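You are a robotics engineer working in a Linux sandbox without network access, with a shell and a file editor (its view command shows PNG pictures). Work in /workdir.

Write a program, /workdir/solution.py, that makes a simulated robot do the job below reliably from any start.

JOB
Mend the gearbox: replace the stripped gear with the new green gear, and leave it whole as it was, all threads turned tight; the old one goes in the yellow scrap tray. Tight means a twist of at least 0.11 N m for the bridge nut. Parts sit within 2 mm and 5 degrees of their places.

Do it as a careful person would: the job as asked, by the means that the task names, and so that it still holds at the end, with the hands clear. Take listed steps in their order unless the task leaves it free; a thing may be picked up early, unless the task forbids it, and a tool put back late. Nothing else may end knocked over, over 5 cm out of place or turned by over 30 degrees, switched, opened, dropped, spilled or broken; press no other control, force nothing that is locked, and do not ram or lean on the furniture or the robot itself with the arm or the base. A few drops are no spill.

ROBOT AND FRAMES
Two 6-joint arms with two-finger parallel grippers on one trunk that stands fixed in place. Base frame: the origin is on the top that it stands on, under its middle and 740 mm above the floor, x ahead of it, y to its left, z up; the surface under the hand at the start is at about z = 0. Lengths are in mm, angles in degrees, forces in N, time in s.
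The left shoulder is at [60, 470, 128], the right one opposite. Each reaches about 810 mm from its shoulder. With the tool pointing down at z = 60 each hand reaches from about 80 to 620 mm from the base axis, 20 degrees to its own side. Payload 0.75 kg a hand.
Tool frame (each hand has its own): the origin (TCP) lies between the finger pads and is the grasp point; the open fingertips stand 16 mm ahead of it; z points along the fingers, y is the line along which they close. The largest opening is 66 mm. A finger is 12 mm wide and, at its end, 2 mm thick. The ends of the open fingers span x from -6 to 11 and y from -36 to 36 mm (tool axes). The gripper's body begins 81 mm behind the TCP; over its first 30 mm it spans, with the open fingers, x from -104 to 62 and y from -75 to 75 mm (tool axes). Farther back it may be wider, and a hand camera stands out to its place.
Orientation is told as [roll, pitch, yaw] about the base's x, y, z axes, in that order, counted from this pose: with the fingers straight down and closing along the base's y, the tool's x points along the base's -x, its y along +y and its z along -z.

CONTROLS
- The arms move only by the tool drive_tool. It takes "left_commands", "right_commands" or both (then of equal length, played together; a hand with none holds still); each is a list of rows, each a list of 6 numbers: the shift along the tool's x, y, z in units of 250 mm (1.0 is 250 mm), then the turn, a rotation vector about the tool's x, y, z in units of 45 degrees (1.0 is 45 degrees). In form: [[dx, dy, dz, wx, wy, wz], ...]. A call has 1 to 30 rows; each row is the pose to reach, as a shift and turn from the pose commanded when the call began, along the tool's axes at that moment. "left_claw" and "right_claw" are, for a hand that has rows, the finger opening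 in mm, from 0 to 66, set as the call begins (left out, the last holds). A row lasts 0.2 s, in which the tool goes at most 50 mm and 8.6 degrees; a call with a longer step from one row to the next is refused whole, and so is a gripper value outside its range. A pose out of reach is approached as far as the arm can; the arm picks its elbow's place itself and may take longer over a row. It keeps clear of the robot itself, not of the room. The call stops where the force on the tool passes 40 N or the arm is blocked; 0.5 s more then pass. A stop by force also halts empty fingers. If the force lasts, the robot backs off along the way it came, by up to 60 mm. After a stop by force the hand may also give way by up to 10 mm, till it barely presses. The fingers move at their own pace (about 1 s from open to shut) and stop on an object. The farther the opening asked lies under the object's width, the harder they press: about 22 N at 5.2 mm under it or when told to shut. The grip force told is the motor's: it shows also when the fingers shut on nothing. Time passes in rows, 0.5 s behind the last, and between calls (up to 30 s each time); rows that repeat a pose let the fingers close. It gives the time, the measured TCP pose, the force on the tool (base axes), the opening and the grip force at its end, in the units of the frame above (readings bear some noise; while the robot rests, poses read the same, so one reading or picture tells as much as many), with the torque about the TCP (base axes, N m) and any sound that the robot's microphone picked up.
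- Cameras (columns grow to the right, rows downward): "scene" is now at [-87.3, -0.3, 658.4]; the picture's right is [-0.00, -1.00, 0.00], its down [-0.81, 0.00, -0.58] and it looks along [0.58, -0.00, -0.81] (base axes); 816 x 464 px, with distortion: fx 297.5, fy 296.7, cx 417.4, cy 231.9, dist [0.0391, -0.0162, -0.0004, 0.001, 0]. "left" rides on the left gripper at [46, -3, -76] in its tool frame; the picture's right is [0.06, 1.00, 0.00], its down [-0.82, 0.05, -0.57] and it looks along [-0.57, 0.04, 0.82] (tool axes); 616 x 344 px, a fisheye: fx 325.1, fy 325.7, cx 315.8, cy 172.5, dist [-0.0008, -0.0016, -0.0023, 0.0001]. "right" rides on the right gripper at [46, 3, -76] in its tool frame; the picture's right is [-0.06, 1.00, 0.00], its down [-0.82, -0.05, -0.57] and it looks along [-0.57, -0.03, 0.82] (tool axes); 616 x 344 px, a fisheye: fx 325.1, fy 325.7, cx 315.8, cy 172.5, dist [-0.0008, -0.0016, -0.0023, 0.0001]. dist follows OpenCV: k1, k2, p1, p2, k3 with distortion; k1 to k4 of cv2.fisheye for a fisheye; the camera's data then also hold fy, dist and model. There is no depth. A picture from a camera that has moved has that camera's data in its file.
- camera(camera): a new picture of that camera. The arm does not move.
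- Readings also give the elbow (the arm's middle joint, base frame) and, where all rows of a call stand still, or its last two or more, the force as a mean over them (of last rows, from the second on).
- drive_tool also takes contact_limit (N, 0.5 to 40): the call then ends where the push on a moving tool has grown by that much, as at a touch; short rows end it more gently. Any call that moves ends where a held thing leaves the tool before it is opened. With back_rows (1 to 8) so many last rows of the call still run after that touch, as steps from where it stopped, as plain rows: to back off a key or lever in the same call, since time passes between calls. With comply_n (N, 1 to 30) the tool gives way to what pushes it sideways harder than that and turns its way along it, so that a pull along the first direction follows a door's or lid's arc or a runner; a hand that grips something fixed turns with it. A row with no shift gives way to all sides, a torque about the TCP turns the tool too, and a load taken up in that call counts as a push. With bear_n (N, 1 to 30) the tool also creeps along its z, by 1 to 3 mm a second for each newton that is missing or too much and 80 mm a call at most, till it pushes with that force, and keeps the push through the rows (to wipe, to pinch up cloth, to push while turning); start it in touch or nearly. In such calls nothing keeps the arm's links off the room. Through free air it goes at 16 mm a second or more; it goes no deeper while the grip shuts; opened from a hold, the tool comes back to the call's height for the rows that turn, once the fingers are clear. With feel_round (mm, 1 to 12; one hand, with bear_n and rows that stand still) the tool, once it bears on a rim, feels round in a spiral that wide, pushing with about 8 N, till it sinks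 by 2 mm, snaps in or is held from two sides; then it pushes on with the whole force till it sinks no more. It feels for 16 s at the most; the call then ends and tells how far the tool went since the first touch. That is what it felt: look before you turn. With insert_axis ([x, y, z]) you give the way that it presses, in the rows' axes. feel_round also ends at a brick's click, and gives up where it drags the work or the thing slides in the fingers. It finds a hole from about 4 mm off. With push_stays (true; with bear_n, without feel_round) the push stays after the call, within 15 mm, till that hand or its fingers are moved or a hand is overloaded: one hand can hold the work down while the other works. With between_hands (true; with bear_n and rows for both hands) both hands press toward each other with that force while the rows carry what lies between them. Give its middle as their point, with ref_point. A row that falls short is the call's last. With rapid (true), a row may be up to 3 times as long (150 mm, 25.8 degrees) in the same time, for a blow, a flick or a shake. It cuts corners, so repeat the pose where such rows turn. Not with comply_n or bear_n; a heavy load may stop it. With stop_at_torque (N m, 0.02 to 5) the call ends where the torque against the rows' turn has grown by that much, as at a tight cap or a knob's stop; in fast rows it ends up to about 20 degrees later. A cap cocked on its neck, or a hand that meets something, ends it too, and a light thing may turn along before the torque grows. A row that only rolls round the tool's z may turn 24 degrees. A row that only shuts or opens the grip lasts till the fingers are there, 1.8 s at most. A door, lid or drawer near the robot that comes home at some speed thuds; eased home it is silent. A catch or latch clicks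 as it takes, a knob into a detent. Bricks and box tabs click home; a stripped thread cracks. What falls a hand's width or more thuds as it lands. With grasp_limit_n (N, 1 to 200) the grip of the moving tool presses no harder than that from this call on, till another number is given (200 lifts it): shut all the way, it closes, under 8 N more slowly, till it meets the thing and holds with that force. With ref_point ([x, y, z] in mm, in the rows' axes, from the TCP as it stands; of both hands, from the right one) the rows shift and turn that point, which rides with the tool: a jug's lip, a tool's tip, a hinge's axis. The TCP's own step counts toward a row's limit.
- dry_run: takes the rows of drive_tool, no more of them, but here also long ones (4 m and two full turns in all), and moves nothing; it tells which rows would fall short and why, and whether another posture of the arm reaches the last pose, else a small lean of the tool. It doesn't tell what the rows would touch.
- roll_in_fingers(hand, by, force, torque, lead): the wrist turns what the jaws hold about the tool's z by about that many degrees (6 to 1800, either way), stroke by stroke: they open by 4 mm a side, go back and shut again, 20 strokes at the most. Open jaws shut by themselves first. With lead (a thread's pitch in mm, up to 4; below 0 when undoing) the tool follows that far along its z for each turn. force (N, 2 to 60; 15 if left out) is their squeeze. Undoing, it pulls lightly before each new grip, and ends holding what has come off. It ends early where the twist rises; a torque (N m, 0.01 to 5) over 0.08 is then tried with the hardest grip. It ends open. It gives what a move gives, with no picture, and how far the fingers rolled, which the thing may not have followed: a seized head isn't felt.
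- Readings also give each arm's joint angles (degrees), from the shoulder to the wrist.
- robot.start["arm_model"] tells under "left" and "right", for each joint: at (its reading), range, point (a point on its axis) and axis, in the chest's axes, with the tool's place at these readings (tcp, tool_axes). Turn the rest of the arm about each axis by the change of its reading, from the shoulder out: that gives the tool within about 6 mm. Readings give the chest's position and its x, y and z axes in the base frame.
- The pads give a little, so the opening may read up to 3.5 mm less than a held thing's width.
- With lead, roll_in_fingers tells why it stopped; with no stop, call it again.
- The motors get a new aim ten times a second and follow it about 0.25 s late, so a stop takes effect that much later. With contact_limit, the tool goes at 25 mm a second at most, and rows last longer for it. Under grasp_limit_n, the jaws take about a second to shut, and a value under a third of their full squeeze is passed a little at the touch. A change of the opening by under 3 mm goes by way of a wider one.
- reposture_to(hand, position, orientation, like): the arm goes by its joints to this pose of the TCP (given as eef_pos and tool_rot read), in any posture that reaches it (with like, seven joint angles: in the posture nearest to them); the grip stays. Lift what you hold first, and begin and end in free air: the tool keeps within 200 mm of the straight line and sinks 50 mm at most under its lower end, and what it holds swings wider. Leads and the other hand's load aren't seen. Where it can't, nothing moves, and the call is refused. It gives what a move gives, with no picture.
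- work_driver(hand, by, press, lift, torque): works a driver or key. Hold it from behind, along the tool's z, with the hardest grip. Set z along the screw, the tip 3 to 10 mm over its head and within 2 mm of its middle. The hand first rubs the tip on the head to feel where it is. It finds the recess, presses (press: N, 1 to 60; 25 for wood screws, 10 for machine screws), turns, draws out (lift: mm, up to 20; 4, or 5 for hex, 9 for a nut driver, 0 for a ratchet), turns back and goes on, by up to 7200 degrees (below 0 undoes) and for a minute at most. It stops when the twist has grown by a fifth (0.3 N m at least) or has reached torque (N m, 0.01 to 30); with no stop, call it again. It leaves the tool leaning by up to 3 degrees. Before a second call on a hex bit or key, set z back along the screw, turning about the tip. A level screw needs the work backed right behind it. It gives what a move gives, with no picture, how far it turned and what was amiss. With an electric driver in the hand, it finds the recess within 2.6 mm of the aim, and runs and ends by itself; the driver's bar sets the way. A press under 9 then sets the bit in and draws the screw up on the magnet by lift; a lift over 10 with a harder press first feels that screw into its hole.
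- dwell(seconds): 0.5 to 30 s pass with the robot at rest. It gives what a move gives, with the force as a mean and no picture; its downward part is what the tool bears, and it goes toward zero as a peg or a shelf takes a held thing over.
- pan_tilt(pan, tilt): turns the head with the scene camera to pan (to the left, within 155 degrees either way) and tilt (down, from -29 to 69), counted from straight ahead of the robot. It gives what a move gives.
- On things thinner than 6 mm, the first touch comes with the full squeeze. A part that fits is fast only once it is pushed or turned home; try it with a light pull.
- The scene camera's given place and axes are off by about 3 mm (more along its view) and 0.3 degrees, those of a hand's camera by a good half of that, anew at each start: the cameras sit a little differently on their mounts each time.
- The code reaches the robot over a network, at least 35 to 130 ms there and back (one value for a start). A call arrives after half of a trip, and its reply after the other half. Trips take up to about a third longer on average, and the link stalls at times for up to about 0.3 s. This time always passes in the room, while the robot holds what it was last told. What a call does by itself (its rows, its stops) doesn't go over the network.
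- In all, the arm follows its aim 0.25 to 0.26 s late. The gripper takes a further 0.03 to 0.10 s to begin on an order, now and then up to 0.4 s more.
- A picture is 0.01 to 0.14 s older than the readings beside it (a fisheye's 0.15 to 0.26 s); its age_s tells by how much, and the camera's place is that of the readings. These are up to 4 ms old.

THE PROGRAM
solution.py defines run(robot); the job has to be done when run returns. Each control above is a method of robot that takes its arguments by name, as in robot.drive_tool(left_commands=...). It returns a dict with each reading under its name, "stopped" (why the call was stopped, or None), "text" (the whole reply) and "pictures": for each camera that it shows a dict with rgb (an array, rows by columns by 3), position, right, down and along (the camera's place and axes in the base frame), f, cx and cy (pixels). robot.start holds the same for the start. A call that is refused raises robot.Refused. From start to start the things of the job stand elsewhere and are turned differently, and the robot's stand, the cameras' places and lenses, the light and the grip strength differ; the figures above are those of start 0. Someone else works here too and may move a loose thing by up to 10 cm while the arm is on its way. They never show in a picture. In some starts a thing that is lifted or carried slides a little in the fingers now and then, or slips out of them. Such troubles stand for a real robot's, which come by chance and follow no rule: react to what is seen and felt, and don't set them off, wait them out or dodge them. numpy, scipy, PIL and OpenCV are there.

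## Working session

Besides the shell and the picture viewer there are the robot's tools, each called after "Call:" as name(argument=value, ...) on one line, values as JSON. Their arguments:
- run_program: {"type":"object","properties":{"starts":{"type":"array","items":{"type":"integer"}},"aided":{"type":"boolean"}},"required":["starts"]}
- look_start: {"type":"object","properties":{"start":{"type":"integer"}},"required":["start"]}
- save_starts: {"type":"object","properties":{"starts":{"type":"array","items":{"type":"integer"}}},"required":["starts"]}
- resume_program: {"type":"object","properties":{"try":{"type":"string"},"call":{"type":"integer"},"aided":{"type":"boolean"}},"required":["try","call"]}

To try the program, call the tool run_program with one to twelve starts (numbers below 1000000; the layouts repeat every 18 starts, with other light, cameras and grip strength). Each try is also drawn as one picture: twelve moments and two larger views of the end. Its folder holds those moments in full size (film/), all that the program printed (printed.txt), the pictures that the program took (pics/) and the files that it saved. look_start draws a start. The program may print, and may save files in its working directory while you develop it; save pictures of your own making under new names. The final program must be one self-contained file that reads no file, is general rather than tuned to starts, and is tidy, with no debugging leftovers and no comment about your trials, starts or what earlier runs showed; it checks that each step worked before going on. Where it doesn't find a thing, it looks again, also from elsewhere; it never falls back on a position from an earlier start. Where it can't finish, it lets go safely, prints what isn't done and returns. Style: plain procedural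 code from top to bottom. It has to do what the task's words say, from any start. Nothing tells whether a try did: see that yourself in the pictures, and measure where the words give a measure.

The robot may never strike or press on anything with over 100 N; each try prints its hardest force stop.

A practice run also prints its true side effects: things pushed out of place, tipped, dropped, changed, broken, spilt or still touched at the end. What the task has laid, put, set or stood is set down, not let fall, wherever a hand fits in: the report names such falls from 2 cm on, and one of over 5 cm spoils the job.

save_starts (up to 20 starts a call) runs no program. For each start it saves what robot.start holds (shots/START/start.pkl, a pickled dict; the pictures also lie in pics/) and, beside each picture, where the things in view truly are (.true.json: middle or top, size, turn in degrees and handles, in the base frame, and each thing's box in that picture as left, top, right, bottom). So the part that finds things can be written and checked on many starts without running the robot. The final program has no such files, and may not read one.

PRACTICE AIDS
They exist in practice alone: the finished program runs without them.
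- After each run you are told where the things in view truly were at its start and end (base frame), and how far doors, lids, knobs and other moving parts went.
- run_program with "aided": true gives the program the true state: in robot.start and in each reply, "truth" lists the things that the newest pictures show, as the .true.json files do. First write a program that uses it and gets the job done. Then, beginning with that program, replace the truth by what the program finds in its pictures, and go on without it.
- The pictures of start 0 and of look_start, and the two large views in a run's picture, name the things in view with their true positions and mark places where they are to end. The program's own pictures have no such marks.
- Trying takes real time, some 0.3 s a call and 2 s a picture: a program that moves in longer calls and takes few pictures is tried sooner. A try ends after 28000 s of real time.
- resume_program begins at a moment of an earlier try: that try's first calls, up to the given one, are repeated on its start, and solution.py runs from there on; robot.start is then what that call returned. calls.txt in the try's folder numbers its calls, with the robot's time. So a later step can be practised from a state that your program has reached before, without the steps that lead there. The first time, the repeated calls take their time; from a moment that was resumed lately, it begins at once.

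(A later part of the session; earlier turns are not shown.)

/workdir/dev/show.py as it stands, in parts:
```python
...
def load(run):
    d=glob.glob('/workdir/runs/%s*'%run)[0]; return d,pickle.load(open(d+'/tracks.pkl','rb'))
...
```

Call:
run_program(starts=[250,251,252,253,254,255,256,257,258,259,260,261], aided=false)

```text
start 250: the program ran to its end; ended at 1059 s after 779 calls; force stops 0; side effects: none; picture: runs/058_start250/film.png
truly, at the start (base frame, mm): blue gear middle [350.0, -63.0, 62.0], turned -90.0 degrees; green gear middle [268.0, -284.0, 30.0], turned -64.0 degrees; white gear middle [350.0, -131.0, 77.0], turned -90.0 degrees; bearing bridge middle [350.0, -90.0, 88.0], turned -90.0 degrees; bridge nut middle [350.0, 0.0, 91.0], turned -90.0 degrees; bridge nut middle [350.0, -180.0, 91.0], turned -90.0 degrees; output pulley middle [350.0, -131.0, 99.0], turned -90.0 degrees; stripped gear middle [350.0, -97.0, 66.0], turned -90.0 degrees; yellow scrap tray top [370.0, 94.0, 22.0], turned -77.0 degrees; motor pinion middle [350.0, -28.0, 59.0], turned to 0.0 degrees (shut 0.0, open 360.0); yellow scrap tray middle [370.0, 94.0, 29.0], turned -77.0 degrees; gearbox frame middle [350.0, -90.0, 56.0], turned -90.0 degrees; cream project board middle [365.0, -90.0, 16.0], turned -90.0 degrees; gearbox leaflet middle [640.0, -73.0, 133.0], turned -90.0 degrees
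truly, at the end (base frame, mm): blue gear middle [350.0, -63.0, 62.0], turned -91.0 degrees; green gear middle [350.0, -97.0, 66.0], turned 1.0 degrees; white gear middle [350.0, -132.0, 77.0], turned -100.0 degrees; bearing bridge middle [350.0, -89.0, 88.0], turned -90.0 degrees; bridge nut middle [350.0, 0.0, 91.0], turned -52.0 degrees; bridge nut middle [350.0, -180.0, 91.0], turned 53.0 degrees; output pulley middle [350.0, -132.0, 99.0], turned -100.0 degrees; stripped gear middle [368.0, 91.0, 34.0], turned -134.0 degrees; yellow scrap tray top [370.0, 94.0, 22.0], turned -77.0 degrees; gearbox frame middle [350.0, -90.0, 56.0], turned -90.0 degrees; yellow scrap tray middle [370.0, 94.0, 29.0], turned -77.0 degrees; cream project board middle [365.0, -90.0, 16.0], turned -90.0 degrees; motor pinion middle [350.0, -28.0, 59.0], turned to 0.0 degrees (shut 0.0, open 360.0)
truly, parts that move: motor pinion turns from 0 (shut) to 360 (open) degrees: 0 at the start, 0 to 0 on the way, 0 at the end
Setback: the fingers did not get hold of the left nut
Setback: the left nut is not between the fingers

start 251: the program ran to its end; ended at 881 s after 603 calls; force stops 0; side effects: none; picture: runs/058_start251/film.png
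truly, at the start (base frame, mm): blue gear middle [350.0, -63.0, 62.0], turned -90.0 degrees; green gear middle [333.0, -327.0, 30.0], turned -94.0 degrees; white gear middle [350.0, -132.0, 77.0], turned -90.0 degrees; bearing bridge middle [350.0, -90.0, 88.0], turned -90.0 degrees; bridge nut middle [350.0, 0.0, 91.0], turned -90.0 degrees; bridge nut middle [350.0, -180.0, 91.0], turned -90.0 degrees; output pulley middle [350.0, -132.0, 99.0], turned -90.0 degrees; stripped gear middle [350.0, -97.0, 66.0], turned -90.0 degrees; yellow scrap tray top [435.0, 125.0, 22.0], turned -90.0 degrees; gearbox frame middle [350.0, -90.0, 56.0], turned -90.0 degrees; motor pinion middle [350.0, -28.0, 59.0], turned to 0.0 degrees (shut 0.0, open 360.0); cream project board middle [365.0, -90.0, 16.0], turned -90.0 degrees; yellow scrap tray middle [435.0, 125.0, 29.0], turned -90.0 degrees; gearbox leaflet middle [635.0, -90.0, 133.0], turned -90.0 degrees
truly, at the end (base frame, mm): blue gear middle [350.0, -63.0, 62.0], turned -90.0 degrees; green gear middle [350.0, -98.0, 66.0], turned -90.0 degrees; white gear middle [350.0, -132.0, 77.0], turned -92.0 degrees; bearing bridge middle [349.0, -90.0, 88.0], turned -90.0 degrees; bridge nut middle [350.0, 0.0, 91.0], turned 57.0 degrees; bridge nut middle [350.0, -180.0, 91.0], turned 49.0 degrees; output pulley middle [350.0, -132.0, 99.0], turned -92.0 degrees; stripped gear middle [433.0, 123.0, 34.0], turned -121.0 degrees; yellow scrap tray top [435.0, 125.0, 22.0], turned -90.0 degrees; gearbox frame middle [350.0, -90.0, 56.0], turned -90.0 degrees; yellow scrap tray middle [435.0, 125.0, 29.0], turned -90.0 degrees; cream project board middle [365.0, -90.0, 16.0], turned -90.0 degrees; motor pinion middle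 [350.0, -29.0, 59.0], turned to 0.0 degrees (shut 0.0, open 360.0)
truly, parts that move: motor pinion turns from 0 (shut) to 360 (open) degrees: 0 at the start, 0 to 0 on the way, 0 at the end

start 252: the program ran to its end; ended at 835 s after 588 calls; force stops 0; side effects: none; picture: runs/058_start252/film.png
truly, at the start (base frame, mm): blue gear middle [250.0, -13.0, 62.0], turned -90.0 degrees; green gear middle [286.0, -258.0, 30.0], turned 105.0 degrees; white gear middle [250.0, -82.0, 77.0], turned -90.0 degrees; bearing bridge middle [250.0, -40.0, 88.0], turned -90.0 degrees; bridge nut middle [250.0, 50.0, 91.0], turned -90.0 degrees; bridge nut middle [250.0, -130.0, 91.0], turned -90.0 degrees; output pulley middle [250.0, -82.0, 99.0], turned -90.0 degrees; stripped gear middle [250.0, -47.0, 66.0], turned -90.0 degrees; yellow scrap tray top [335.0, 175.0, 22.0], turned -90.0 degrees; yellow scrap tray middle [335.0, 175.0, 29.0], turned -90.0 degrees; motor pinion middle [250.0, 22.0, 59.0], turned to 0.0 degrees (shut 0.0, open 360.0); gearbox frame middle [250.0, -40.0, 56.0], turned -90.0 degrees; cream project board middle [265.0, -40.0, 16.0], turned -90.0 degrees; gearbox leaflet middle [542.0, -32.0, 133.0], turned -89.0 degrees
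truly, at the end (base frame, mm): blue gear middle [250.0, -13.0, 62.0], turned -90.0 degrees; green gear middle [250.0, -47.0, 66.0], turned 105.0 degrees; white gear middle [250.0, -82.0, 77.0], turned -80.0 degrees; bearing bridge middle [250.0, -40.0, 88.0], turned -91.0 degrees; bridge nut middle [250.0, 50.0, 91.0], turned 55.0 degrees; bridge nut middle [250.0, -130.0, 91.0], turned 39.0 degrees; output pulley middle [250.0, -82.0, 99.0], turned -80.0 degrees; stripped gear middle [332.0, 172.0, 34.0], turned -135.0 degrees; yellow scrap tray top [335.0, 175.0, 22.0], turned -90.0 degrees; yellow scrap tray middle [335.0, 175.0, 29.0], turned -90.0 degrees; gearbox frame middle [250.0, -40.0, 56.0], turned -90.0 degrees; motor pinion middle [250.0, 21.0, 59.0], turned to -0.0 degrees (shut 0.0, open 360.0); cream project board middle [265.0, -40.0, 16.0], turned -90.0 degrees; gearbox leaflet middle [542.0, -32.0, 133.0], turned -89.0 degrees
truly, parts that move: motor pinion turns from 0 (shut) to 360 (open) degrees: 0 at the start, 0 to 0 on the way, -0 at the end

start 253: the program ran to its end; ended at 938 s after 694 calls; force stops 0; side effects: none; picture: runs/058_start253/film.png
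truly, at the start (base frame, mm): blue gear middle [350.0, -13.0, 62.0], turned -90.0 degrees; green gear middle [336.0, -252.0, 30.0], turned -56.0 degrees; white gear middle [350.0, -82.0, 77.0], turned -90.0 degrees; bearing bridge middle [350.0, -40.0, 88.0], turned -90.0 degrees; bridge nut middle [350.0, 50.0, 91.0], turned -90.0 degrees; bridge nut middle [350.0, -130.0, 91.0], turned -90.0 degrees; output pulley middle [350.0, -82.0, 99.0], turned -90.0 degrees; stripped gear middle [350.0, -47.0, 66.0], turned -90.0 degrees; yellow scrap tray top [435.0, 175.0, 22.0], turned -90.0 degrees; motor pinion middle [350.0, 22.0, 59.0], turned to 0.0 degrees (shut 0.0, open 360.0); yellow scrap tray middle [435.0, 175.0, 29.0], turned -90.0 degrees; gearbox frame middle [350.0, -40.0, 56.0], turned -90.0 degrees; cream project board middle [365.0, -40.0, 16.0], turned -90.0 degrees; gearbox leaflet middle [635.0, -40.0, 133.0], turned -90.0 degrees
truly, at the end (base frame, mm): blue gear middle [350.0, -12.0, 62.0], turned -90.0 degrees; green gear middle [350.0, -47.0, 66.0], turned -61.0 degrees; white gear middle [350.0, -81.0, 77.0], turned -87.0 degrees; bearing bridge middle [350.0, -39.0, 88.0], turned -90.0 degrees; bridge nut middle [351.0, 50.0, 91.0], turned 53.0 degrees; bridge nut middle [350.0, -130.0, 91.0], turned 101.0 degrees; output pulley middle [350.0, -81.0, 99.0], turned -87.0 degrees; stripped gear middle [434.0, 176.0, 34.0], turned -134.0 degrees; yellow scrap tray top [435.0, 175.0, 22.0], turned -90.0 degrees; yellow scrap tray middle [435.0, 175.0, 29.0], turned -90.0 degrees; gearbox frame middle [350.0, -40.0, 56.0], turned -90.0 degrees; motor pinion middle [350.0, 22.0, 59.0], turned to -0.0 degrees (shut 0.0, open 360.0); cream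 project board middle [365.0, -40.0, 16.0], turned -90.0 degrees
truly, parts that move: motor pinion turns from 0 (shut) to 360 (open) degrees: 0 at the start, 0 to 0 on the way, -0 at the end
Setback: the right nut slipped out of the fingers

start 254: the program ran to its end; ended at 923 s after 661 calls; force stops 0; side effects: none; picture: runs/058_start254/film.png
truly, at the start (base frame, mm): blue gear middle [350.0, -13.0, 62.0], turned -90.0 degrees; green gear middle [374.0, -196.0, 30.0], turned -151.0 degrees; white gear middle [350.0, -81.0, 77.0], turned -90.0 degrees; bearing bridge middle [350.0, -40.0, 88.0], turned -90.0 degrees; bridge nut middle [350.0, 50.0, 91.0], turned -90.0 degrees; bridge nut middle [350.0, -130.0, 91.0], turned -90.0 degrees; output pulley middle [350.0, -81.0, 99.0], turned -90.0 degrees; stripped gear middle [350.0, -47.0, 66.0], turned -90.0 degrees; yellow scrap tray top [435.0, 175.0, 22.0], turned -90.0 degrees; motor pinion middle [350.0, 22.0, 59.0], turned to 0.0 degrees (shut 0.0, open 360.0); gearbox frame middle [350.0, -40.0, 56.0], turned -90.0 degrees; yellow scrap tray middle [435.0, 175.0, 29.0], turned -90.0 degrees; cream project board middle [365.0, -40.0, 16.0], turned -90.0 degrees; gearbox leaflet middle [641.0, -52.0, 133.0], turned -90.0 degrees
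truly, at the end (base frame, mm): blue gear middle [350.0, -13.0, 62.0], turned -92.0 degrees; green gear middle [350.0, -47.0, 66.0], turned -146.0 degrees; white gear middle [350.0, -81.0, 77.0], turned -83.0 degrees; bearing bridge middle [350.0, -39.0, 88.0], turned -90.0 degrees; bridge nut middle [350.0, 50.0, 91.0], turned 40.0 degrees; bridge nut middle [350.0, -130.0, 91.0], turned 69.0 degrees; output pulley middle [350.0, -81.0, 99.0], turned -83.0 degrees; stripped gear middle [434.0, 174.0, 34.0], turned -135.0 degrees; yellow scrap tray top [435.0, 175.0, 22.0], turned -90.0 degrees; yellow scrap tray middle [435.0, 175.0, 29.0], turned -90.0 degrees; motor pinion middle [350.0, 22.0, 59.0], turned to -0.0 degrees (shut 0.0, open 360.0); gearbox frame middle [350.0, -40.0, 56.0], turned -90.0 degrees; cream project board middle [365.0, -40.0, 16.0], turned -90.0 degrees
truly, parts that move: motor pinion turns from 0 (shut) to 360 (open) degrees: 0 at the start, 0 to 0 on the way, -0 at the end
Setback: the new gear does not mesh

start 255: the program ran to its end; ended at 848 s after 570 calls; force stops 0; side effects: none; picture: runs/058_start255/film.png
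truly, at the start (base frame, mm): blue gear middle [300.0, -63.0, 62.0], turned -90.0 degrees; green gear middle [230.0, -338.0, 30.0], turned 14.0 degrees; white gear middle [300.0, -132.0, 77.0], turned -90.0 degrees; bearing bridge middle [300.0, -90.0, 88.0], turned -90.0 degrees; bridge nut middle [300.0, 0.0, 91.0], turned -90.0 degrees; bridge nut middle [300.0, -180.0, 91.0], turned -90.0 degrees; output pulley middle [300.0, -132.0, 99.0], turned -90.0 degrees; stripped gear middle [300.0, -97.0, 66.0], turned -90.0 degrees; yellow scrap tray top [385.0, 125.0, 22.0], turned -90.0 degrees; motor pinion middle [300.0, -28.0, 59.0], turned to 0.0 degrees (shut 0.0, open 360.0); gearbox frame middle [300.0, -90.0, 56.0], turned -90.0 degrees; yellow scrap tray middle [385.0, 125.0, 29.0], turned -90.0 degrees; cream project board middle [315.0, -90.0, 16.0], turned -90.0 degrees; gearbox leaflet middle [585.0, -90.0, 133.0], turned -90.0 degrees
truly, at the end (base frame, mm): blue gear middle [300.0, -63.0, 62.0], turned -90.0 degrees; green gear middle [300.0, -97.0, 66.0], turned 76.0 degrees; white gear middle [300.0, -132.0, 77.0], turned -86.0 degrees; bearing bridge middle [300.0, -90.0, 88.0], turned -90.0 degrees; bridge nut middle [300.0, 0.0, 91.0], turned 35.0 degrees; bridge nut middle [299.0, -180.0, 91.0], turned 37.0 degrees; output pulley middle [300.0, -132.0, 99.0], turned -86.0 degrees; stripped gear middle [388.0, 126.0, 34.0], turned -164.0 degrees; yellow scrap tray top [385.0, 125.0, 22.0], turned -90.0 degrees; gearbox frame middle [300.0, -90.0, 56.0], turned -90.0 degrees; yellow scrap tray middle [385.0, 125.0, 29.0], turned -90.0 degrees; cream project board middle [315.0, -90.0, 16.0], turned -90.0 degrees; motor pinion middle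 [300.0, -28.0, 59.0], turned to -0.0 degrees (shut 0.0, open 360.0); gearbox leaflet middle [585.0, -90.0, 133.0], turned -90.0 degrees
truly, parts that move: motor pinion turns from 0 (shut) to 360 (open) degrees: 0 at the start, 0 to 0 on the way, -0 at the end

start 256: the program ran to its end; ended at 838 s after 604 calls; force stops 0; side effects: none; picture: runs/058_start256/film.png
truly, at the start (base frame, mm): blue gear middle [350.0, -13.0, 62.0], turned -90.0 degrees; green gear middle [299.0, -324.0, 30.0], turned -90.0 degrees; white gear middle [350.0, -81.0, 77.0], turned -90.0 degrees; bearing bridge middle [350.0, -40.0, 88.0], turned -90.0 degrees; bridge nut middle [350.0, 50.0, 91.0], turned -90.0 degrees; bridge nut middle [350.0, -130.0, 91.0], turned -90.0 degrees; output pulley middle [350.0, -81.0, 99.0], turned -90.0 degrees; stripped gear middle [350.0, -47.0, 66.0], turned -90.0 degrees; yellow scrap tray top [435.0, 175.0, 22.0], turned -90.0 degrees; motor pinion middle [350.0, 22.0, 59.0], turned to 0.0 degrees (shut 0.0, open 360.0); gearbox frame middle [350.0, -40.0, 56.0], turned -90.0 degrees; yellow scrap tray middle [435.0, 175.0, 29.0], turned -90.0 degrees; cream project board middle [365.0, -40.0, 16.0], turned -90.0 degrees; gearbox leaflet middle [635.0, -40.0, 133.0], turned -90.0 degrees
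truly, at the end (base frame, mm): blue gear middle [350.0, -13.0, 62.0], turned -91.0 degrees; green gear middle [350.0, -47.0, 66.0], turned -89.0 degrees; white gear middle [350.0, -82.0, 77.0], turned -94.0 degrees; bearing bridge middle [350.0, -40.0, 88.0], turned -91.0 degrees; bridge nut middle [350.0, 50.0, 91.0], turned 16.0 degrees; bridge nut middle [350.0, -130.0, 91.0], turned 82.0 degrees; output pulley middle [350.0, -82.0, 99.0], turned -94.0 degrees; stripped gear middle [435.0, 172.0, 34.0], turned -151.0 degrees; yellow scrap tray top [437.0, 175.0, 22.0], turned -90.0 degrees; yellow scrap tray middle [437.0, 175.0, 29.0], turned -90.0 degrees; gearbox frame middle [350.0, -40.0, 56.0], turned -90.0 degrees; motor pinion middle [350.0, 22.0, 59.0], turned to 0.0 degrees (shut 0.0, open 360.0); cream project board middle [365.0, -40.0, 16.0], turned -90.0 degrees
truly, parts that move: motor pinion turns from 0 (shut) to 360 (open) degrees: 0 at the start, 0 to 0 on the way, 0 at the end

start 257: the program ran to its end; ended at 874 s after 620 calls; force stops 0; side effects: none; picture: runs/058_start257/film.png
truly, at the start (base frame, mm): blue gear middle [250.0, -13.0, 62.0], turned -90.0 degrees; green gear middle [304.0, -261.0, 30.0], turned 135.0 degrees; white gear middle [250.0, -82.0, 77.0], turned -90.0 degrees; bearing bridge middle [250.0, -40.0, 88.0], turned -90.0 degrees; bridge nut middle [250.0, 50.0, 91.0], turned -90.0 degrees; bridge nut middle [250.0, -130.0, 91.0], turned -90.0 degrees; output pulley middle [250.0, -82.0, 99.0], turned -90.0 degrees; stripped gear middle [250.0, -47.0, 66.0], turned -90.0 degrees; yellow scrap tray top [335.0, 175.0, 22.0], turned -90.0 degrees; yellow scrap tray middle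 [335.0, 175.0, 29.0], turned -90.0 degrees; motor pinion middle [250.0, 22.0, 59.0], turned to 0.0 degrees (shut 0.0, open 360.0); gearbox frame middle [250.0, -40.0, 56.0], turned -90.0 degrees; cream project board middle [265.0, -40.0, 16.0], turned -90.0 degrees; gearbox leaflet middle [542.0, -57.0, 133.0], turned -91.0 degrees
truly, at the end (base frame, mm): blue gear middle [250.0, -13.0, 62.0], turned -90.0 degrees; green gear middle [250.0, -48.0, 66.0], turned 135.0 degrees; white gear middle [250.0, -82.0, 77.0], turned -94.0 degrees; bearing bridge middle [250.0, -40.0, 88.0], turned -90.0 degrees; bridge nut middle [250.0, 50.0, 91.0], turned 17.0 degrees; bridge nut middle [250.0, -130.0, 91.0], turned 37.0 degrees; output pulley middle [250.0, -82.0, 99.0], turned -94.0 degrees; stripped gear middle [338.0, 174.0, 34.0], turned -134.0 degrees; yellow scrap tray top [335.0, 175.0, 22.0], turned -90.0 degrees; yellow scrap tray middle [335.0, 175.0, 29.0], turned -90.0 degrees; motor pinion middle [250.0, 21.0, 59.0], turned to -0.0 degrees (shut 0.0, open 360.0); gearbox frame middle [250.0, -40.0, 56.0], turned -90.0 degrees; cream project board middle [265.0, -40.0, 16.0], turned -90.0 degrees; gearbox leaflet middle [542.0, -57.0, 133.0], turned -91.0 degrees
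truly, parts that move: motor pinion turns from 0 (shut) to 360 (open) degrees: 0 at the start, 0 to 0 on the way, -0 at the end

start 258: the program ran to its end; ended at 813 s after 574 calls; force stops 0; side effects: none; picture: runs/058_start258/film.png
truly, at the start (base frame, mm): blue gear middle [350.0, -13.0, 62.0], turned -90.0 degrees; green gear middle [249.0, -15.0, 30.0], turned 3.0 degrees; white gear middle [350.0, -82.0, 77.0], turned -90.0 degrees; bearing bridge middle [350.0, -40.0, 88.0], turned -90.0 degrees; bridge nut middle [350.0, 50.0, 91.0], turned -90.0 degrees; bridge nut middle [350.0, -130.0, 91.0], turned -90.0 degrees; output pulley middle [350.0, -82.0, 99.0], turned -90.0 degrees; stripped gear middle [350.0, -47.0, 66.0], turned -90.0 degrees; yellow scrap tray top [435.0, 175.0, 22.0], turned -90.0 degrees; gearbox frame middle [350.0, -40.0, 56.0], turned -90.0 degrees; motor pinion middle [350.0, 22.0, 59.0], turned to -0.0 degrees (shut 0.0, open 360.0); cream project board middle [365.0, -40.0, 16.0], turned -90.0 degrees; yellow scrap tray middle [435.0, 175.0, 29.0], turned -90.0 degrees; gearbox leaflet middle [640.0, -50.0, 133.0], turned -90.0 degrees
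truly, at the end (base frame, mm): blue gear middle [350.0, -13.0, 62.0], turned -90.0 degrees; green gear middle [350.0, -48.0, 66.0], turned -1.0 degrees; white gear middle [350.0, -82.0, 77.0], turned -66.0 degrees; bearing bridge middle [350.0, -40.0, 88.0], turned -90.0 degrees; bridge nut middle [350.0, 50.0, 91.0], turned 44.0 degrees; bridge nut middle [350.0, -130.0, 91.0], turned 58.0 degrees; output pulley middle [350.0, -82.0, 99.0], turned -66.0 degrees; stripped gear middle [436.0, 174.0, 34.0], turned -149.0 degrees; yellow scrap tray top [435.0, 175.0, 22.0], turned -90.0 degrees; yellow scrap tray middle [435.0, 175.0, 29.0], turned -90.0 degrees; motor pinion middle [350.0, 21.0, 59.0], turned to -0.0 degrees (shut 0.0, open 360.0); gearbox frame middle [350.0, -40.0, 56.0], turned -90.0 degrees; cream project board middle [365.0, -40.0, 16.0], turned -90.0 degrees
truly, parts that move: motor pinion turns from 0 (shut) to 360 (open) degrees: -0 at the start, -0 to -0 on the way, -0 at the end

start 259: the program ran to its end; ended at 946 s after 678 calls; force stops 0; side effects: none; picture: runs/058_start259/film.png
truly, at the start (base frame, mm): blue gear middle [350.0, 37.0, 62.0], turned -90.0 degrees; green gear middle [386.0, -231.0, 30.0], turned -22.0 degrees; white gear middle [350.0, -32.0, 77.0], turned -90.0 degrees; bearing bridge middle [350.0, 10.0, 88.0], turned -90.0 degrees; bridge nut middle [350.0, 100.0, 91.0], turned -90.0 degrees; bridge nut middle [350.0, -80.0, 91.0], turned -90.0 degrees; output pulley middle [350.0, -32.0, 99.0], turned -90.0 degrees; stripped gear middle [350.0, 3.0, 66.0], turned -90.0 degrees; yellow scrap tray top [435.0, 225.0, 22.0], turned -90.0 degrees; motor pinion middle [350.0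, 72.0, 59.0], turned to 0.0 degrees (shut 0.0, open 360.0); gearbox frame middle [350.0, 10.0, 56.0], turned -90.0 degrees; yellow scrap tray middle [435.0, 225.0, 29.0], turned -90.0 degrees; cream project board middle [365.0, 10.0, 16.0], turned -90.0 degrees; gearbox leaflet middle [635.0, 10.0, 133.0], turned -90.0 degrees
truly, at the end (base frame, mm): blue gear middle [350.0, 38.0, 62.0], turned -90.0 degrees; green gear middle [350.0, 3.0, 66.0], turned -16.0 degrees; white gear middle [350.0, -31.0, 77.0], turned -89.0 degrees; bearing bridge middle [350.0, 11.0, 88.0], turned -90.0 degrees; bridge nut middle [350.0, 100.0, 91.0], turned -48.0 degrees; bridge nut middle [350.0, -80.0, 91.0], turned 38.0 degrees; output pulley middle [350.0, -31.0, 99.0], turned -89.0 degrees; stripped gear middle [436.0, 222.0, 34.0], turned -151.0 degrees; yellow scrap tray top [435.0, 225.0, 22.0], turned -90.0 degrees; yellow scrap tray middle [435.0, 225.0, 29.0], turned -90.0 degrees; motor pinion middle [350.0, 72.0, 59.0], turned to -0.0 degrees (shut 0.0, open 360.0); gearbox frame middle [350.0, 10.0, 56.0], turned -90.0 degrees; cream project board middle [365.0, 10.0, 16.0], turned -90.0 degrees; yellow duster middle [134.0, -721.0, 23.0], its own corners [[193.0, -819.0, 13.0], [104.0, -807.0, 20.0], [11.0, -637.0, 21.0], [243.0, -643.0, 29.0]], 37% lying open
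truly, parts that move: motor pinion turns from 0 (shut) to 360 (open) degrees: 0 at the start, 0 to 0 on the way, -0 at the end

start 260: the program ran to its end; ended at 911 s after 637 calls; force stops 0; side effects: none; picture: runs/058_start260/film.png
truly, at the start (base frame, mm): blue gear middle [300.0, 37.0, 62.0], turned -90.0 degrees; green gear middle [162.0, -185.0, 30.0], turned -125.0 degrees; white gear middle [300.0, -32.0, 77.0], turned -90.0 degrees; bearing bridge middle [300.0, 10.0, 88.0], turned -90.0 degrees; bridge nut middle [300.0, 100.0, 91.0], turned -90.0 degrees; bridge nut middle [300.0, -80.0, 91.0], turned -90.0 degrees; output pulley middle [300.0, -32.0, 99.0], turned -90.0 degrees; stripped gear middle [300.0, 3.0, 66.0], turned -90.0 degrees; yellow scrap tray top [297.0, 191.0, 22.0], turned 78.0 degrees; gearbox frame middle [300.0, 10.0, 56.0], turned -90.0 degrees; motor pinion middle [300.0, 72.0, 59.0], turned to 0.0 degrees (shut 0.0, open 360.0); cream project board middle [315.0, 10.0, 16.0], turned -90.0 degrees; yellow scrap tray middle [297.0, 191.0, 29.0], turned 78.0 degrees; gearbox leaflet middle [585.0, 10.0, 133.0], turned -90.0 degrees
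truly, at the end (base frame, mm): blue gear middle [300.0, 37.0, 62.0], turned -90.0 degrees; green gear middle [300.0, 3.0, 66.0], turned -120.0 degrees; white gear middle [300.0, -31.0, 77.0], turned -92.0 degrees; bearing bridge middle [300.0, 10.0, 88.0], turned -90.0 degrees; bridge nut middle [300.0, 100.0, 91.0], turned 44.0 degrees; bridge nut middle [299.0, -80.0, 91.0], turned 52.0 degrees; output pulley middle [300.0, -31.0, 99.0], turned -92.0 degrees; stripped gear middle [297.0, 188.0, 34.0], turned -135.0 degrees; yellow scrap tray top [297.0, 191.0, 22.0], turned 78.0 degrees; yellow scrap tray middle [297.0, 191.0, 29.0], turned 78.0 degrees; motor pinion middle [300.0, 72.0, 59.0], turned to 0.0 degrees (shut 0.0, open 360.0); gearbox frame middle [300.0, 10.0, 56.0], turned -90.0 degrees; cream project board middle [315.0, 10.0, 16.0], turned -90.0 degrees
truly, parts that move: motor pinion turns from 0 (shut) to 360 (open) degrees: 0 at the start, 0 to 0 on the way, 0 at the end
Setback: the left nut is beside its stud
Setback: the left hand does not see the gearbox

start 261: the program ran to its end; ended at 839 s after 588 calls; force stops 0; side effects: none; picture: runs/058_start261/film.png
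truly, at the start (base frame, mm): blue gear middle [350.0, -13.0, 62.0], turned -90.0 degrees; green gear middle [392.0, -199.0, 30.0], turned -172.0 degrees; white gear middle [350.0, -81.0, 77.0], turned -90.0 degrees; bearing bridge middle [350.0, -40.0, 88.0], turned -90.0 degrees; bridge nut middle [350.0, 50.0, 91.0], turned -90.0 degrees; bridge nut middle [350.0, -130.0, 91.0], turned -90.0 degrees; output pulley middle [350.0, -81.0, 99.0], turned -90.0 degrees; stripped gear middle [350.0, -47.0, 66.0], turned -90.0 degrees; yellow scrap tray top [435.0, 175.0, 22.0], turned -90.0 degrees; motor pinion middle [350.0, 22.0, 59.0], turned to 0.0 degrees (shut 0.0, open 360.0); yellow scrap tray middle [435.0, 175.0, 29.0], turned -90.0 degrees; gearbox frame middle [350.0, -40.0, 56.0], turned -90.0 degrees; cream project board middle [365.0, -40.0, 16.0], turned -90.0 degrees; gearbox leaflet middle [644.0, -21.0, 133.0], turned -90.0 degrees
truly, at the end (base frame, mm): blue gear middle [350.0, -13.0, 62.0], turned -90.0 degrees; green gear middle [350.0, -47.0, 66.0], turned -180.0 degrees; white gear middle [350.0, -82.0, 77.0], turned -85.0 degrees; bearing bridge middle [350.0, -40.0, 88.0], turned -90.0 degrees; bridge nut middle [350.0, 50.0, 91.0], turned 58.0 degrees; bridge nut middle [350.0, -130.0, 91.0], turned 56.0 degrees; output pulley middle [350.0, -82.0, 99.0], turned -85.0 degrees; stripped gear middle [437.0, 173.0, 34.0], turned -151.0 degrees; yellow scrap tray top [438.0, 175.0, 22.0], turned -90.0 degrees; yellow scrap tray middle [438.0, 175.0, 29.0], turned -90.0 degrees; gearbox frame middle [350.0, -40.0, 56.0], turned -90.0 degrees; motor pinion middle [350.0, 21.0, 59.0], turned to 0.0 degrees (shut 0.0, open 360.0); cream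 project board middle [365.0, -40.0, 16.0], turned -90.0 degrees
truly, parts that move: motor pinion turns from 0 (shut) to 360 (open) degrees: 0 at the start, 0 to 0 on the way, 0 at the end
```

View /workdir/runs/058_start250/film.png

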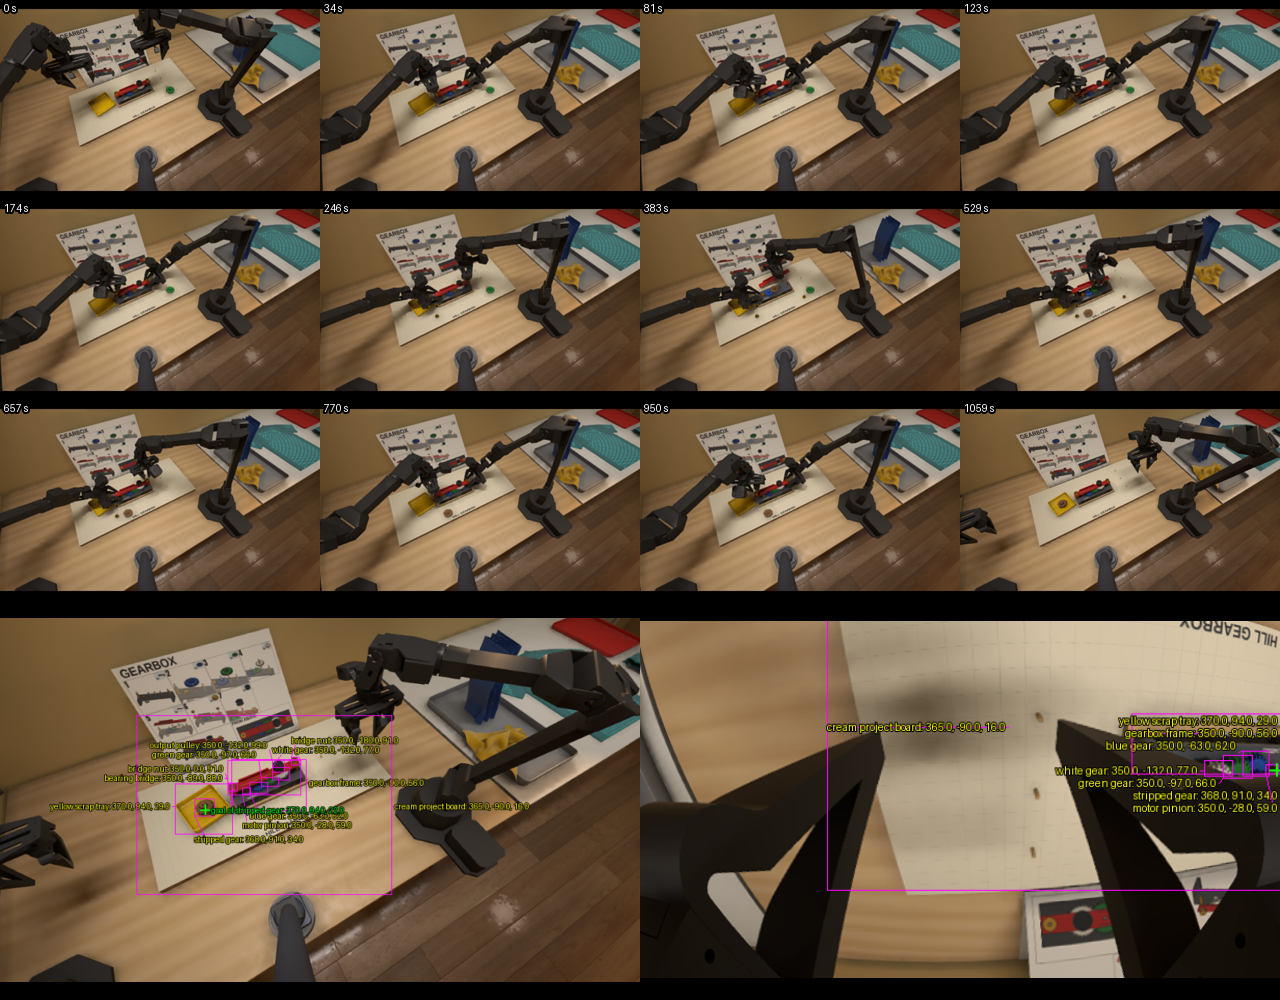

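```bash
cd /workdir; cat runs/058_start250/printed.txt; ls runs/058_start250/pics/*.png | wc -l; grep camera runs/058_start250/calls.txt | awk '{printf "%s:%d ", $1, $2}'; echo; ls runs/058_start250/pics/*.png | xargs -n1 basename | tr '\n' ' '
```

```text
Setback: the fingers did not get hold of the left nut
Setback: the left nut is not between the fingers
98
5:10 8:16 11:19 18:29 21:32 23:34 103:157 121:185 126:190 133:198 138:208 142:212 150:222 152:224 225:341 229:346 234:351 239:363 244:368 250:376 254:381 260:387 264:391 266:392 273:402 283:425 291:434 295:439 298:441 304:446 307:450 310:456 315:460 322:476 326:480 341:501 344:504 346:505 351:510 357:515 361:520 365:523 373:530 375:532 379:536 382:539 390:546 394:550 401:556 406:561 413:567 417:571 423:580 427:583 428:584 433:593 435:594 440:599 443:601 447:605 449:607 456:614 460:618 535:738 539:741 544:745 548:749 551:755 555:758 561:766 566:770 575:781 578:784 599:815 608:828 611:833 614:836 619:840 623:843 625:844 630:849 633:851 636:858 640:861 647:872 652:876 661:889 666:893 748:1025 752:1028 757:1032 762:1037 766:1042 770:1045 776:1052 
000_left.png 000_right.png 000_scene.png 007_right.png 011_right.png 014_right.png 023_left.png 026_left.png 029_left.png 127_left.png 148_left.png 153_left.png 161_left.png 167_left.png 171_left.png 180_right.png 182_right.png 262_right.png 267_right.png 272_right.png 278_right.png 283_right.png 289_right.png 293_right.png 300_right.png 304_right.png 306_right.png 313_right.png 325_right.png 333_right.png 337_right.png 340_right.png 346_right.png 350_right.png 353_left.png 358_left.png 366_right.png 370_right.png 386_right.png 389_right.png 391_right.png 396_right.png 402_right.png 406_right.png 410_right.png 419_right.png 421_right.png 425_right.png 428_right.png 436_right.png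 440_right.png 447_right.png 453_right.png 460_right.png 464_right.png 470_left.png 474_right.png 475_left.png 481_right.png 483_right.png 488_right.png 491_right.png 495_right.png 497_right.png 504_right.png 508_right.png 587_left.png 591_left.png 596_left.png 600_left.png 603_right.png 607_right.png 613_left.png 619_left.png 628_left.png 631_left.png 653_left.png 662_left.png 665_left.png 668_left.png 673_left.png 677_left.png 679_left.png 684_left.png 687_left.png 691_right.png 695_right.png 702_left.png 707_left.png 716_left.png 721_left.png 806_left.png 810_left.png 815_left.png 820_left.png 824_left.png 828_left.png 834_left.png 
```

```bash
cd /workdir; python3 - <<'EOF'
from PIL import Image, ImageDraw
ns=[613,619,628,631,653,662,665,668,673,677,679,684,687,702,707,716]
W,H=400,300
m=Image.new('RGB',(4*W,4*H))
for i,n in enumerate(ns):
    im=Image.open('runs/058_start250/pics/%d_left.png'%n).convert('RGB').crop((86,0,544,344)).resize((W,H))
    ImageDraw.Draw(im).text((4,4),str(n),fill=(0,255,255)); m.paste(im,(i%4*W,i//4*H))
m.save('pics/m.png')
EOF
sed -n 560,612p runs/058_start250/calls.txt | tr '\n' ';'
```

```text
560 766.3 s drive_tool;561 766.3 s camera;562 767.9 s drive_tool;563 768.8 s drive_tool;564 769.8 s drive_tool;565 770.7 s drive_tool;566 770.8 s camera;567 772.0 s drive_tool;568 773.0 s drive_tool;569 774.0 s drive_tool;570 774.9 s drive_tool;571 777.1 s drive_tool;572 778.2 s drive_tool;573 780.2 s drive_tool;574 781.8 s drive_tool;575 781.8 s camera;576 783.0 s drive_tool;577 784.0 s drive_tool;578 784.0 s camera;579 785.2 s drive_tool;580 787.6 s drive_tool;581 788.6 s drive_tool;582 789.6 s drive_tool;583 790.5 s drive_tool;584 791.5 s drive_tool;585 795.2 s drive_tool;586 796.7 s drive_tool;587 797.7 s drive_tool;588 801.0 s drive_tool;589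 802.0 s drive_tool;590 803.1 s drive_tool;591 804.1 s drive_tool;592 805.0 s drive_tool;593 806.0 s drive_tool;594 807.0 s drive_tool;595 807.9 s drive_tool;596 813.3 s drive_tool;597 814.7 s drive_tool;598 815.6 s drive_tool;599 815.7 s camera;600 816.7 s drive_tool;601 817.9 s drive_tool;602 819.5 s drive_tool;603 824.0 s drive_tool;604 825.0 s drive_tool;605 825.8 s drive_tool;606 827.5 s drive_tool;607 828.6 s drive_tool;608 828.6 s camera;609 832.1 s drive_tool;610 833.7 s drive_tool;611 833.8 s camera;612 835.0 s drive_tool;
```

View /workdir/pics/m.png

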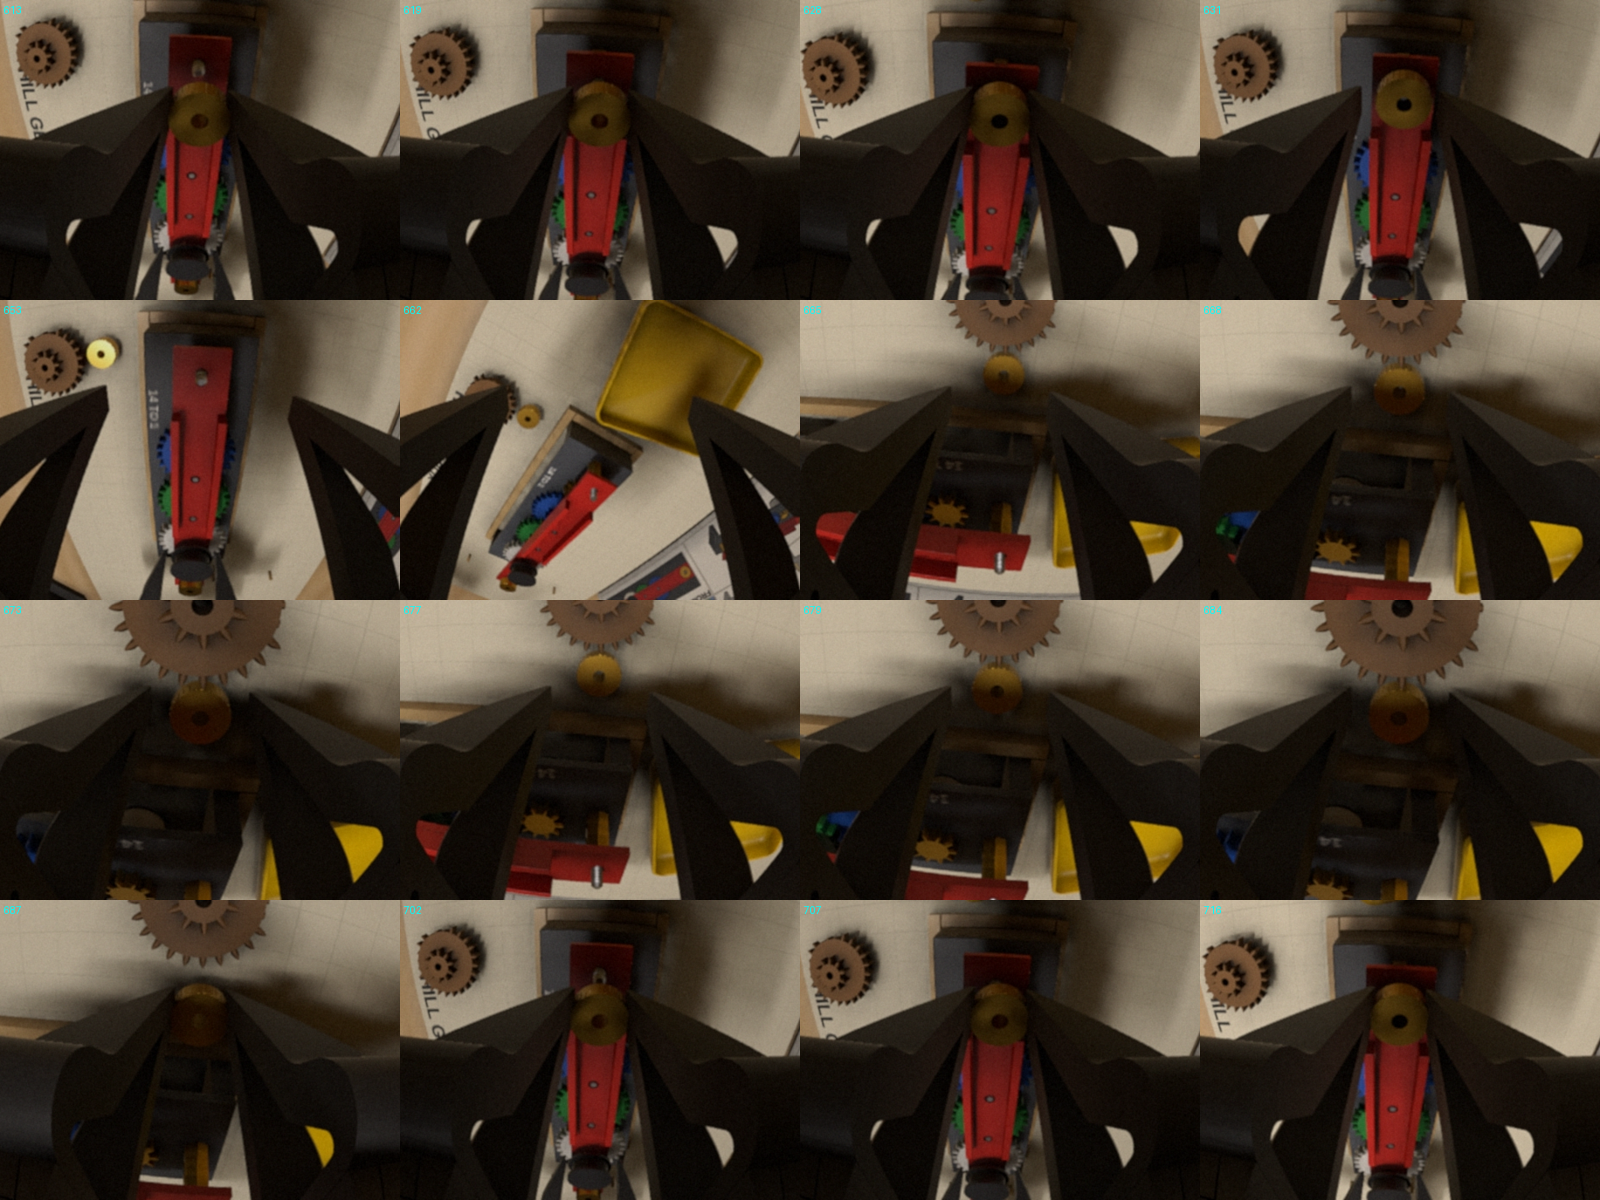

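```bash
cd /workdir; python3 - <<'EOF'
from PIL import Image, ImageDraw
import json
ns=[619,628,631,707,716,721]
W,H=480,480
m=Image.new('RGB',(3*W,2*H))
for i,n in enumerate(ns):
    im=Image.open('runs/058_start250/pics/%d_left.png'%n).convert('RGB').crop((235,35,395,195)).point(lambda v:min(255,int(v*1.9))).resize((W,H),Image.BICUBIC)
    j=json.load(open('runs/058_start250/pics/%d_left.json'%n)); print(n,j['position'])
    ImageDraw.Draw(im).text((4,4),str(n),fill=(0,255,255)); m.paste(im,(i%3*W,i//3*H))
m.save('pics/m.png')
EOF
for r in 260 253 254; do ls runs/058_start$r/pics/*.png | xargs -n1 basename | tr '\n' ' '; echo; done
```

```text
619 [345.1, 45.2, 191.7]
628 [344.6, 47.3, 180.7]
631 [343.5, 44.6, 193.4]
707 [346.8, 43.2, 192.8]
716 [344.7, 49.2, 184.3]
721 [344.7, 49.0, 195.8]
000_left.png 000_right.png 000_scene.png 007_right.png 011_right.png 014_right.png 020_left.png 024_left.png 026_left.png 122_left.png 128_left.png 134_left.png 140_left.png 143_left.png 153_right.png 156_right.png 236_right.png 241_right.png 246_right.png 252_right.png 255_right.png 259_right.png 264_right.png 270_right.png 274_right.png 276_right.png 283_right.png 287_right.png 293_right.png 297_right.png 301_right.png 305_right.png 308_right.png 312_right.png 315_right.png 324_right.png 327_right.png 329_right.png 333_right.png 338_right.png 343_right.png 345_right.png 351_right.png 354_right.png 365_left.png 369_right.png 370_left.png 375_right.png 378_right.png 382_right.png 386_right.png 391_right.png 393_right.png 398_right.png 401_right.png 481_left.png 483_left.png 486_left.png 490_left.png 493_right.png 497_right.png 503_left.png 507_left.png 537_left.png 543_left.png 549_left.png 553_left.png 555_left.png 558_left.png 561_left.png 565_left.png 569_left.png 572_left.png 574_left.png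 581_left.png 585_left.png 662_left.png 665_left.png 668_left.png 671_left.png 677_left.png 681_left.png 689_left.png 
000_left.png 000_right.png 000_scene.png 007_right.png 010_right.png 015_right.png 022_left.png 025_left.png 028_left.png 112_left.png 117_left.png 123_left.png 129_left.png 133_left.png 142_right.png 144_right.png 228_right.png 234_right.png 239_right.png 245_right.png 247_right.png 252_right.png 257_right.png 263_right.png 267_right.png 270_right.png 277_right.png 281_right.png 287_right.png 292_right.png 296_right.png 299_right.png 303_right.png 307_right.png 310_right.png 324_right.png 328_right.png 332_right.png 335_right.png 339_right.png 343_right.png 347_right.png 354_right.png 358_right.png 366_right.png 370_right.png 377_right.png 382_right.png 388_right.png 393_right.png 400_right.png 404_right.png 414_left.png 418_right.png 419_left.png 423_right.png 426_right.png 440_right.png 443_right.png 448_left.png 452_right.png 453_left.png 458_right.png 463_right.png 469_right.png 473_right.png 486_right.png 490_right.png 492_right.png 495_right.png 501_right.png 504_left.png 507_left.png 514_right.png 516_right.png 525_right.png 528_right.png 606_left.png 608_left.png 611_left.png 614_left.png 618_right.png 623_right.png 630_left.png 632_left.png 639_left.png 642_left.png 720_left.png 723_left.png 727_left.png 731_left.png 738_left.png 741_left.png 749_left.png 
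000_left.png 000_right.png 000_scene.png 007_right.png 011_right.png 014_right.png 022_left.png 025_left.png 029_left.png 125_left.png 130_left.png 139_left.png 145_left.png 149_left.png 158_right.png 160_right.png 244_right.png 249_right.png 256_right.png 261_right.png 263_right.png 272_right.png 276_right.png 282_right.png 286_right.png 289_right.png 295_right.png 300_right.png 308_right.png 312_right.png 316_right.png 319_right.png 326_right.png 330_right.png 335_right.png 355_right.png 361_right.png 365_right.png 368_right.png 371_right.png 374_right.png 378_right.png 381_right.png 394_right.png 397_right.png 399_right.png 403_right.png 408_right.png 412_right.png 414_right.png 421_right.png 424_right.png 433_left.png 437_right.png 438_left.png 443_right.png 448_right.png 453_right.png 458_right.png 462_right.png 464_right.png 469_right.png 472_right.png 560_left.png 563_left.png 567_left.png 570_left.png 573_right.png 577_right.png 585_left.png 588_left.png 595_left.png 599_left.png 686_left.png 688_left.png 692_left.png 698_left.png 705_left.png 708_left.png 714_left.png 
```

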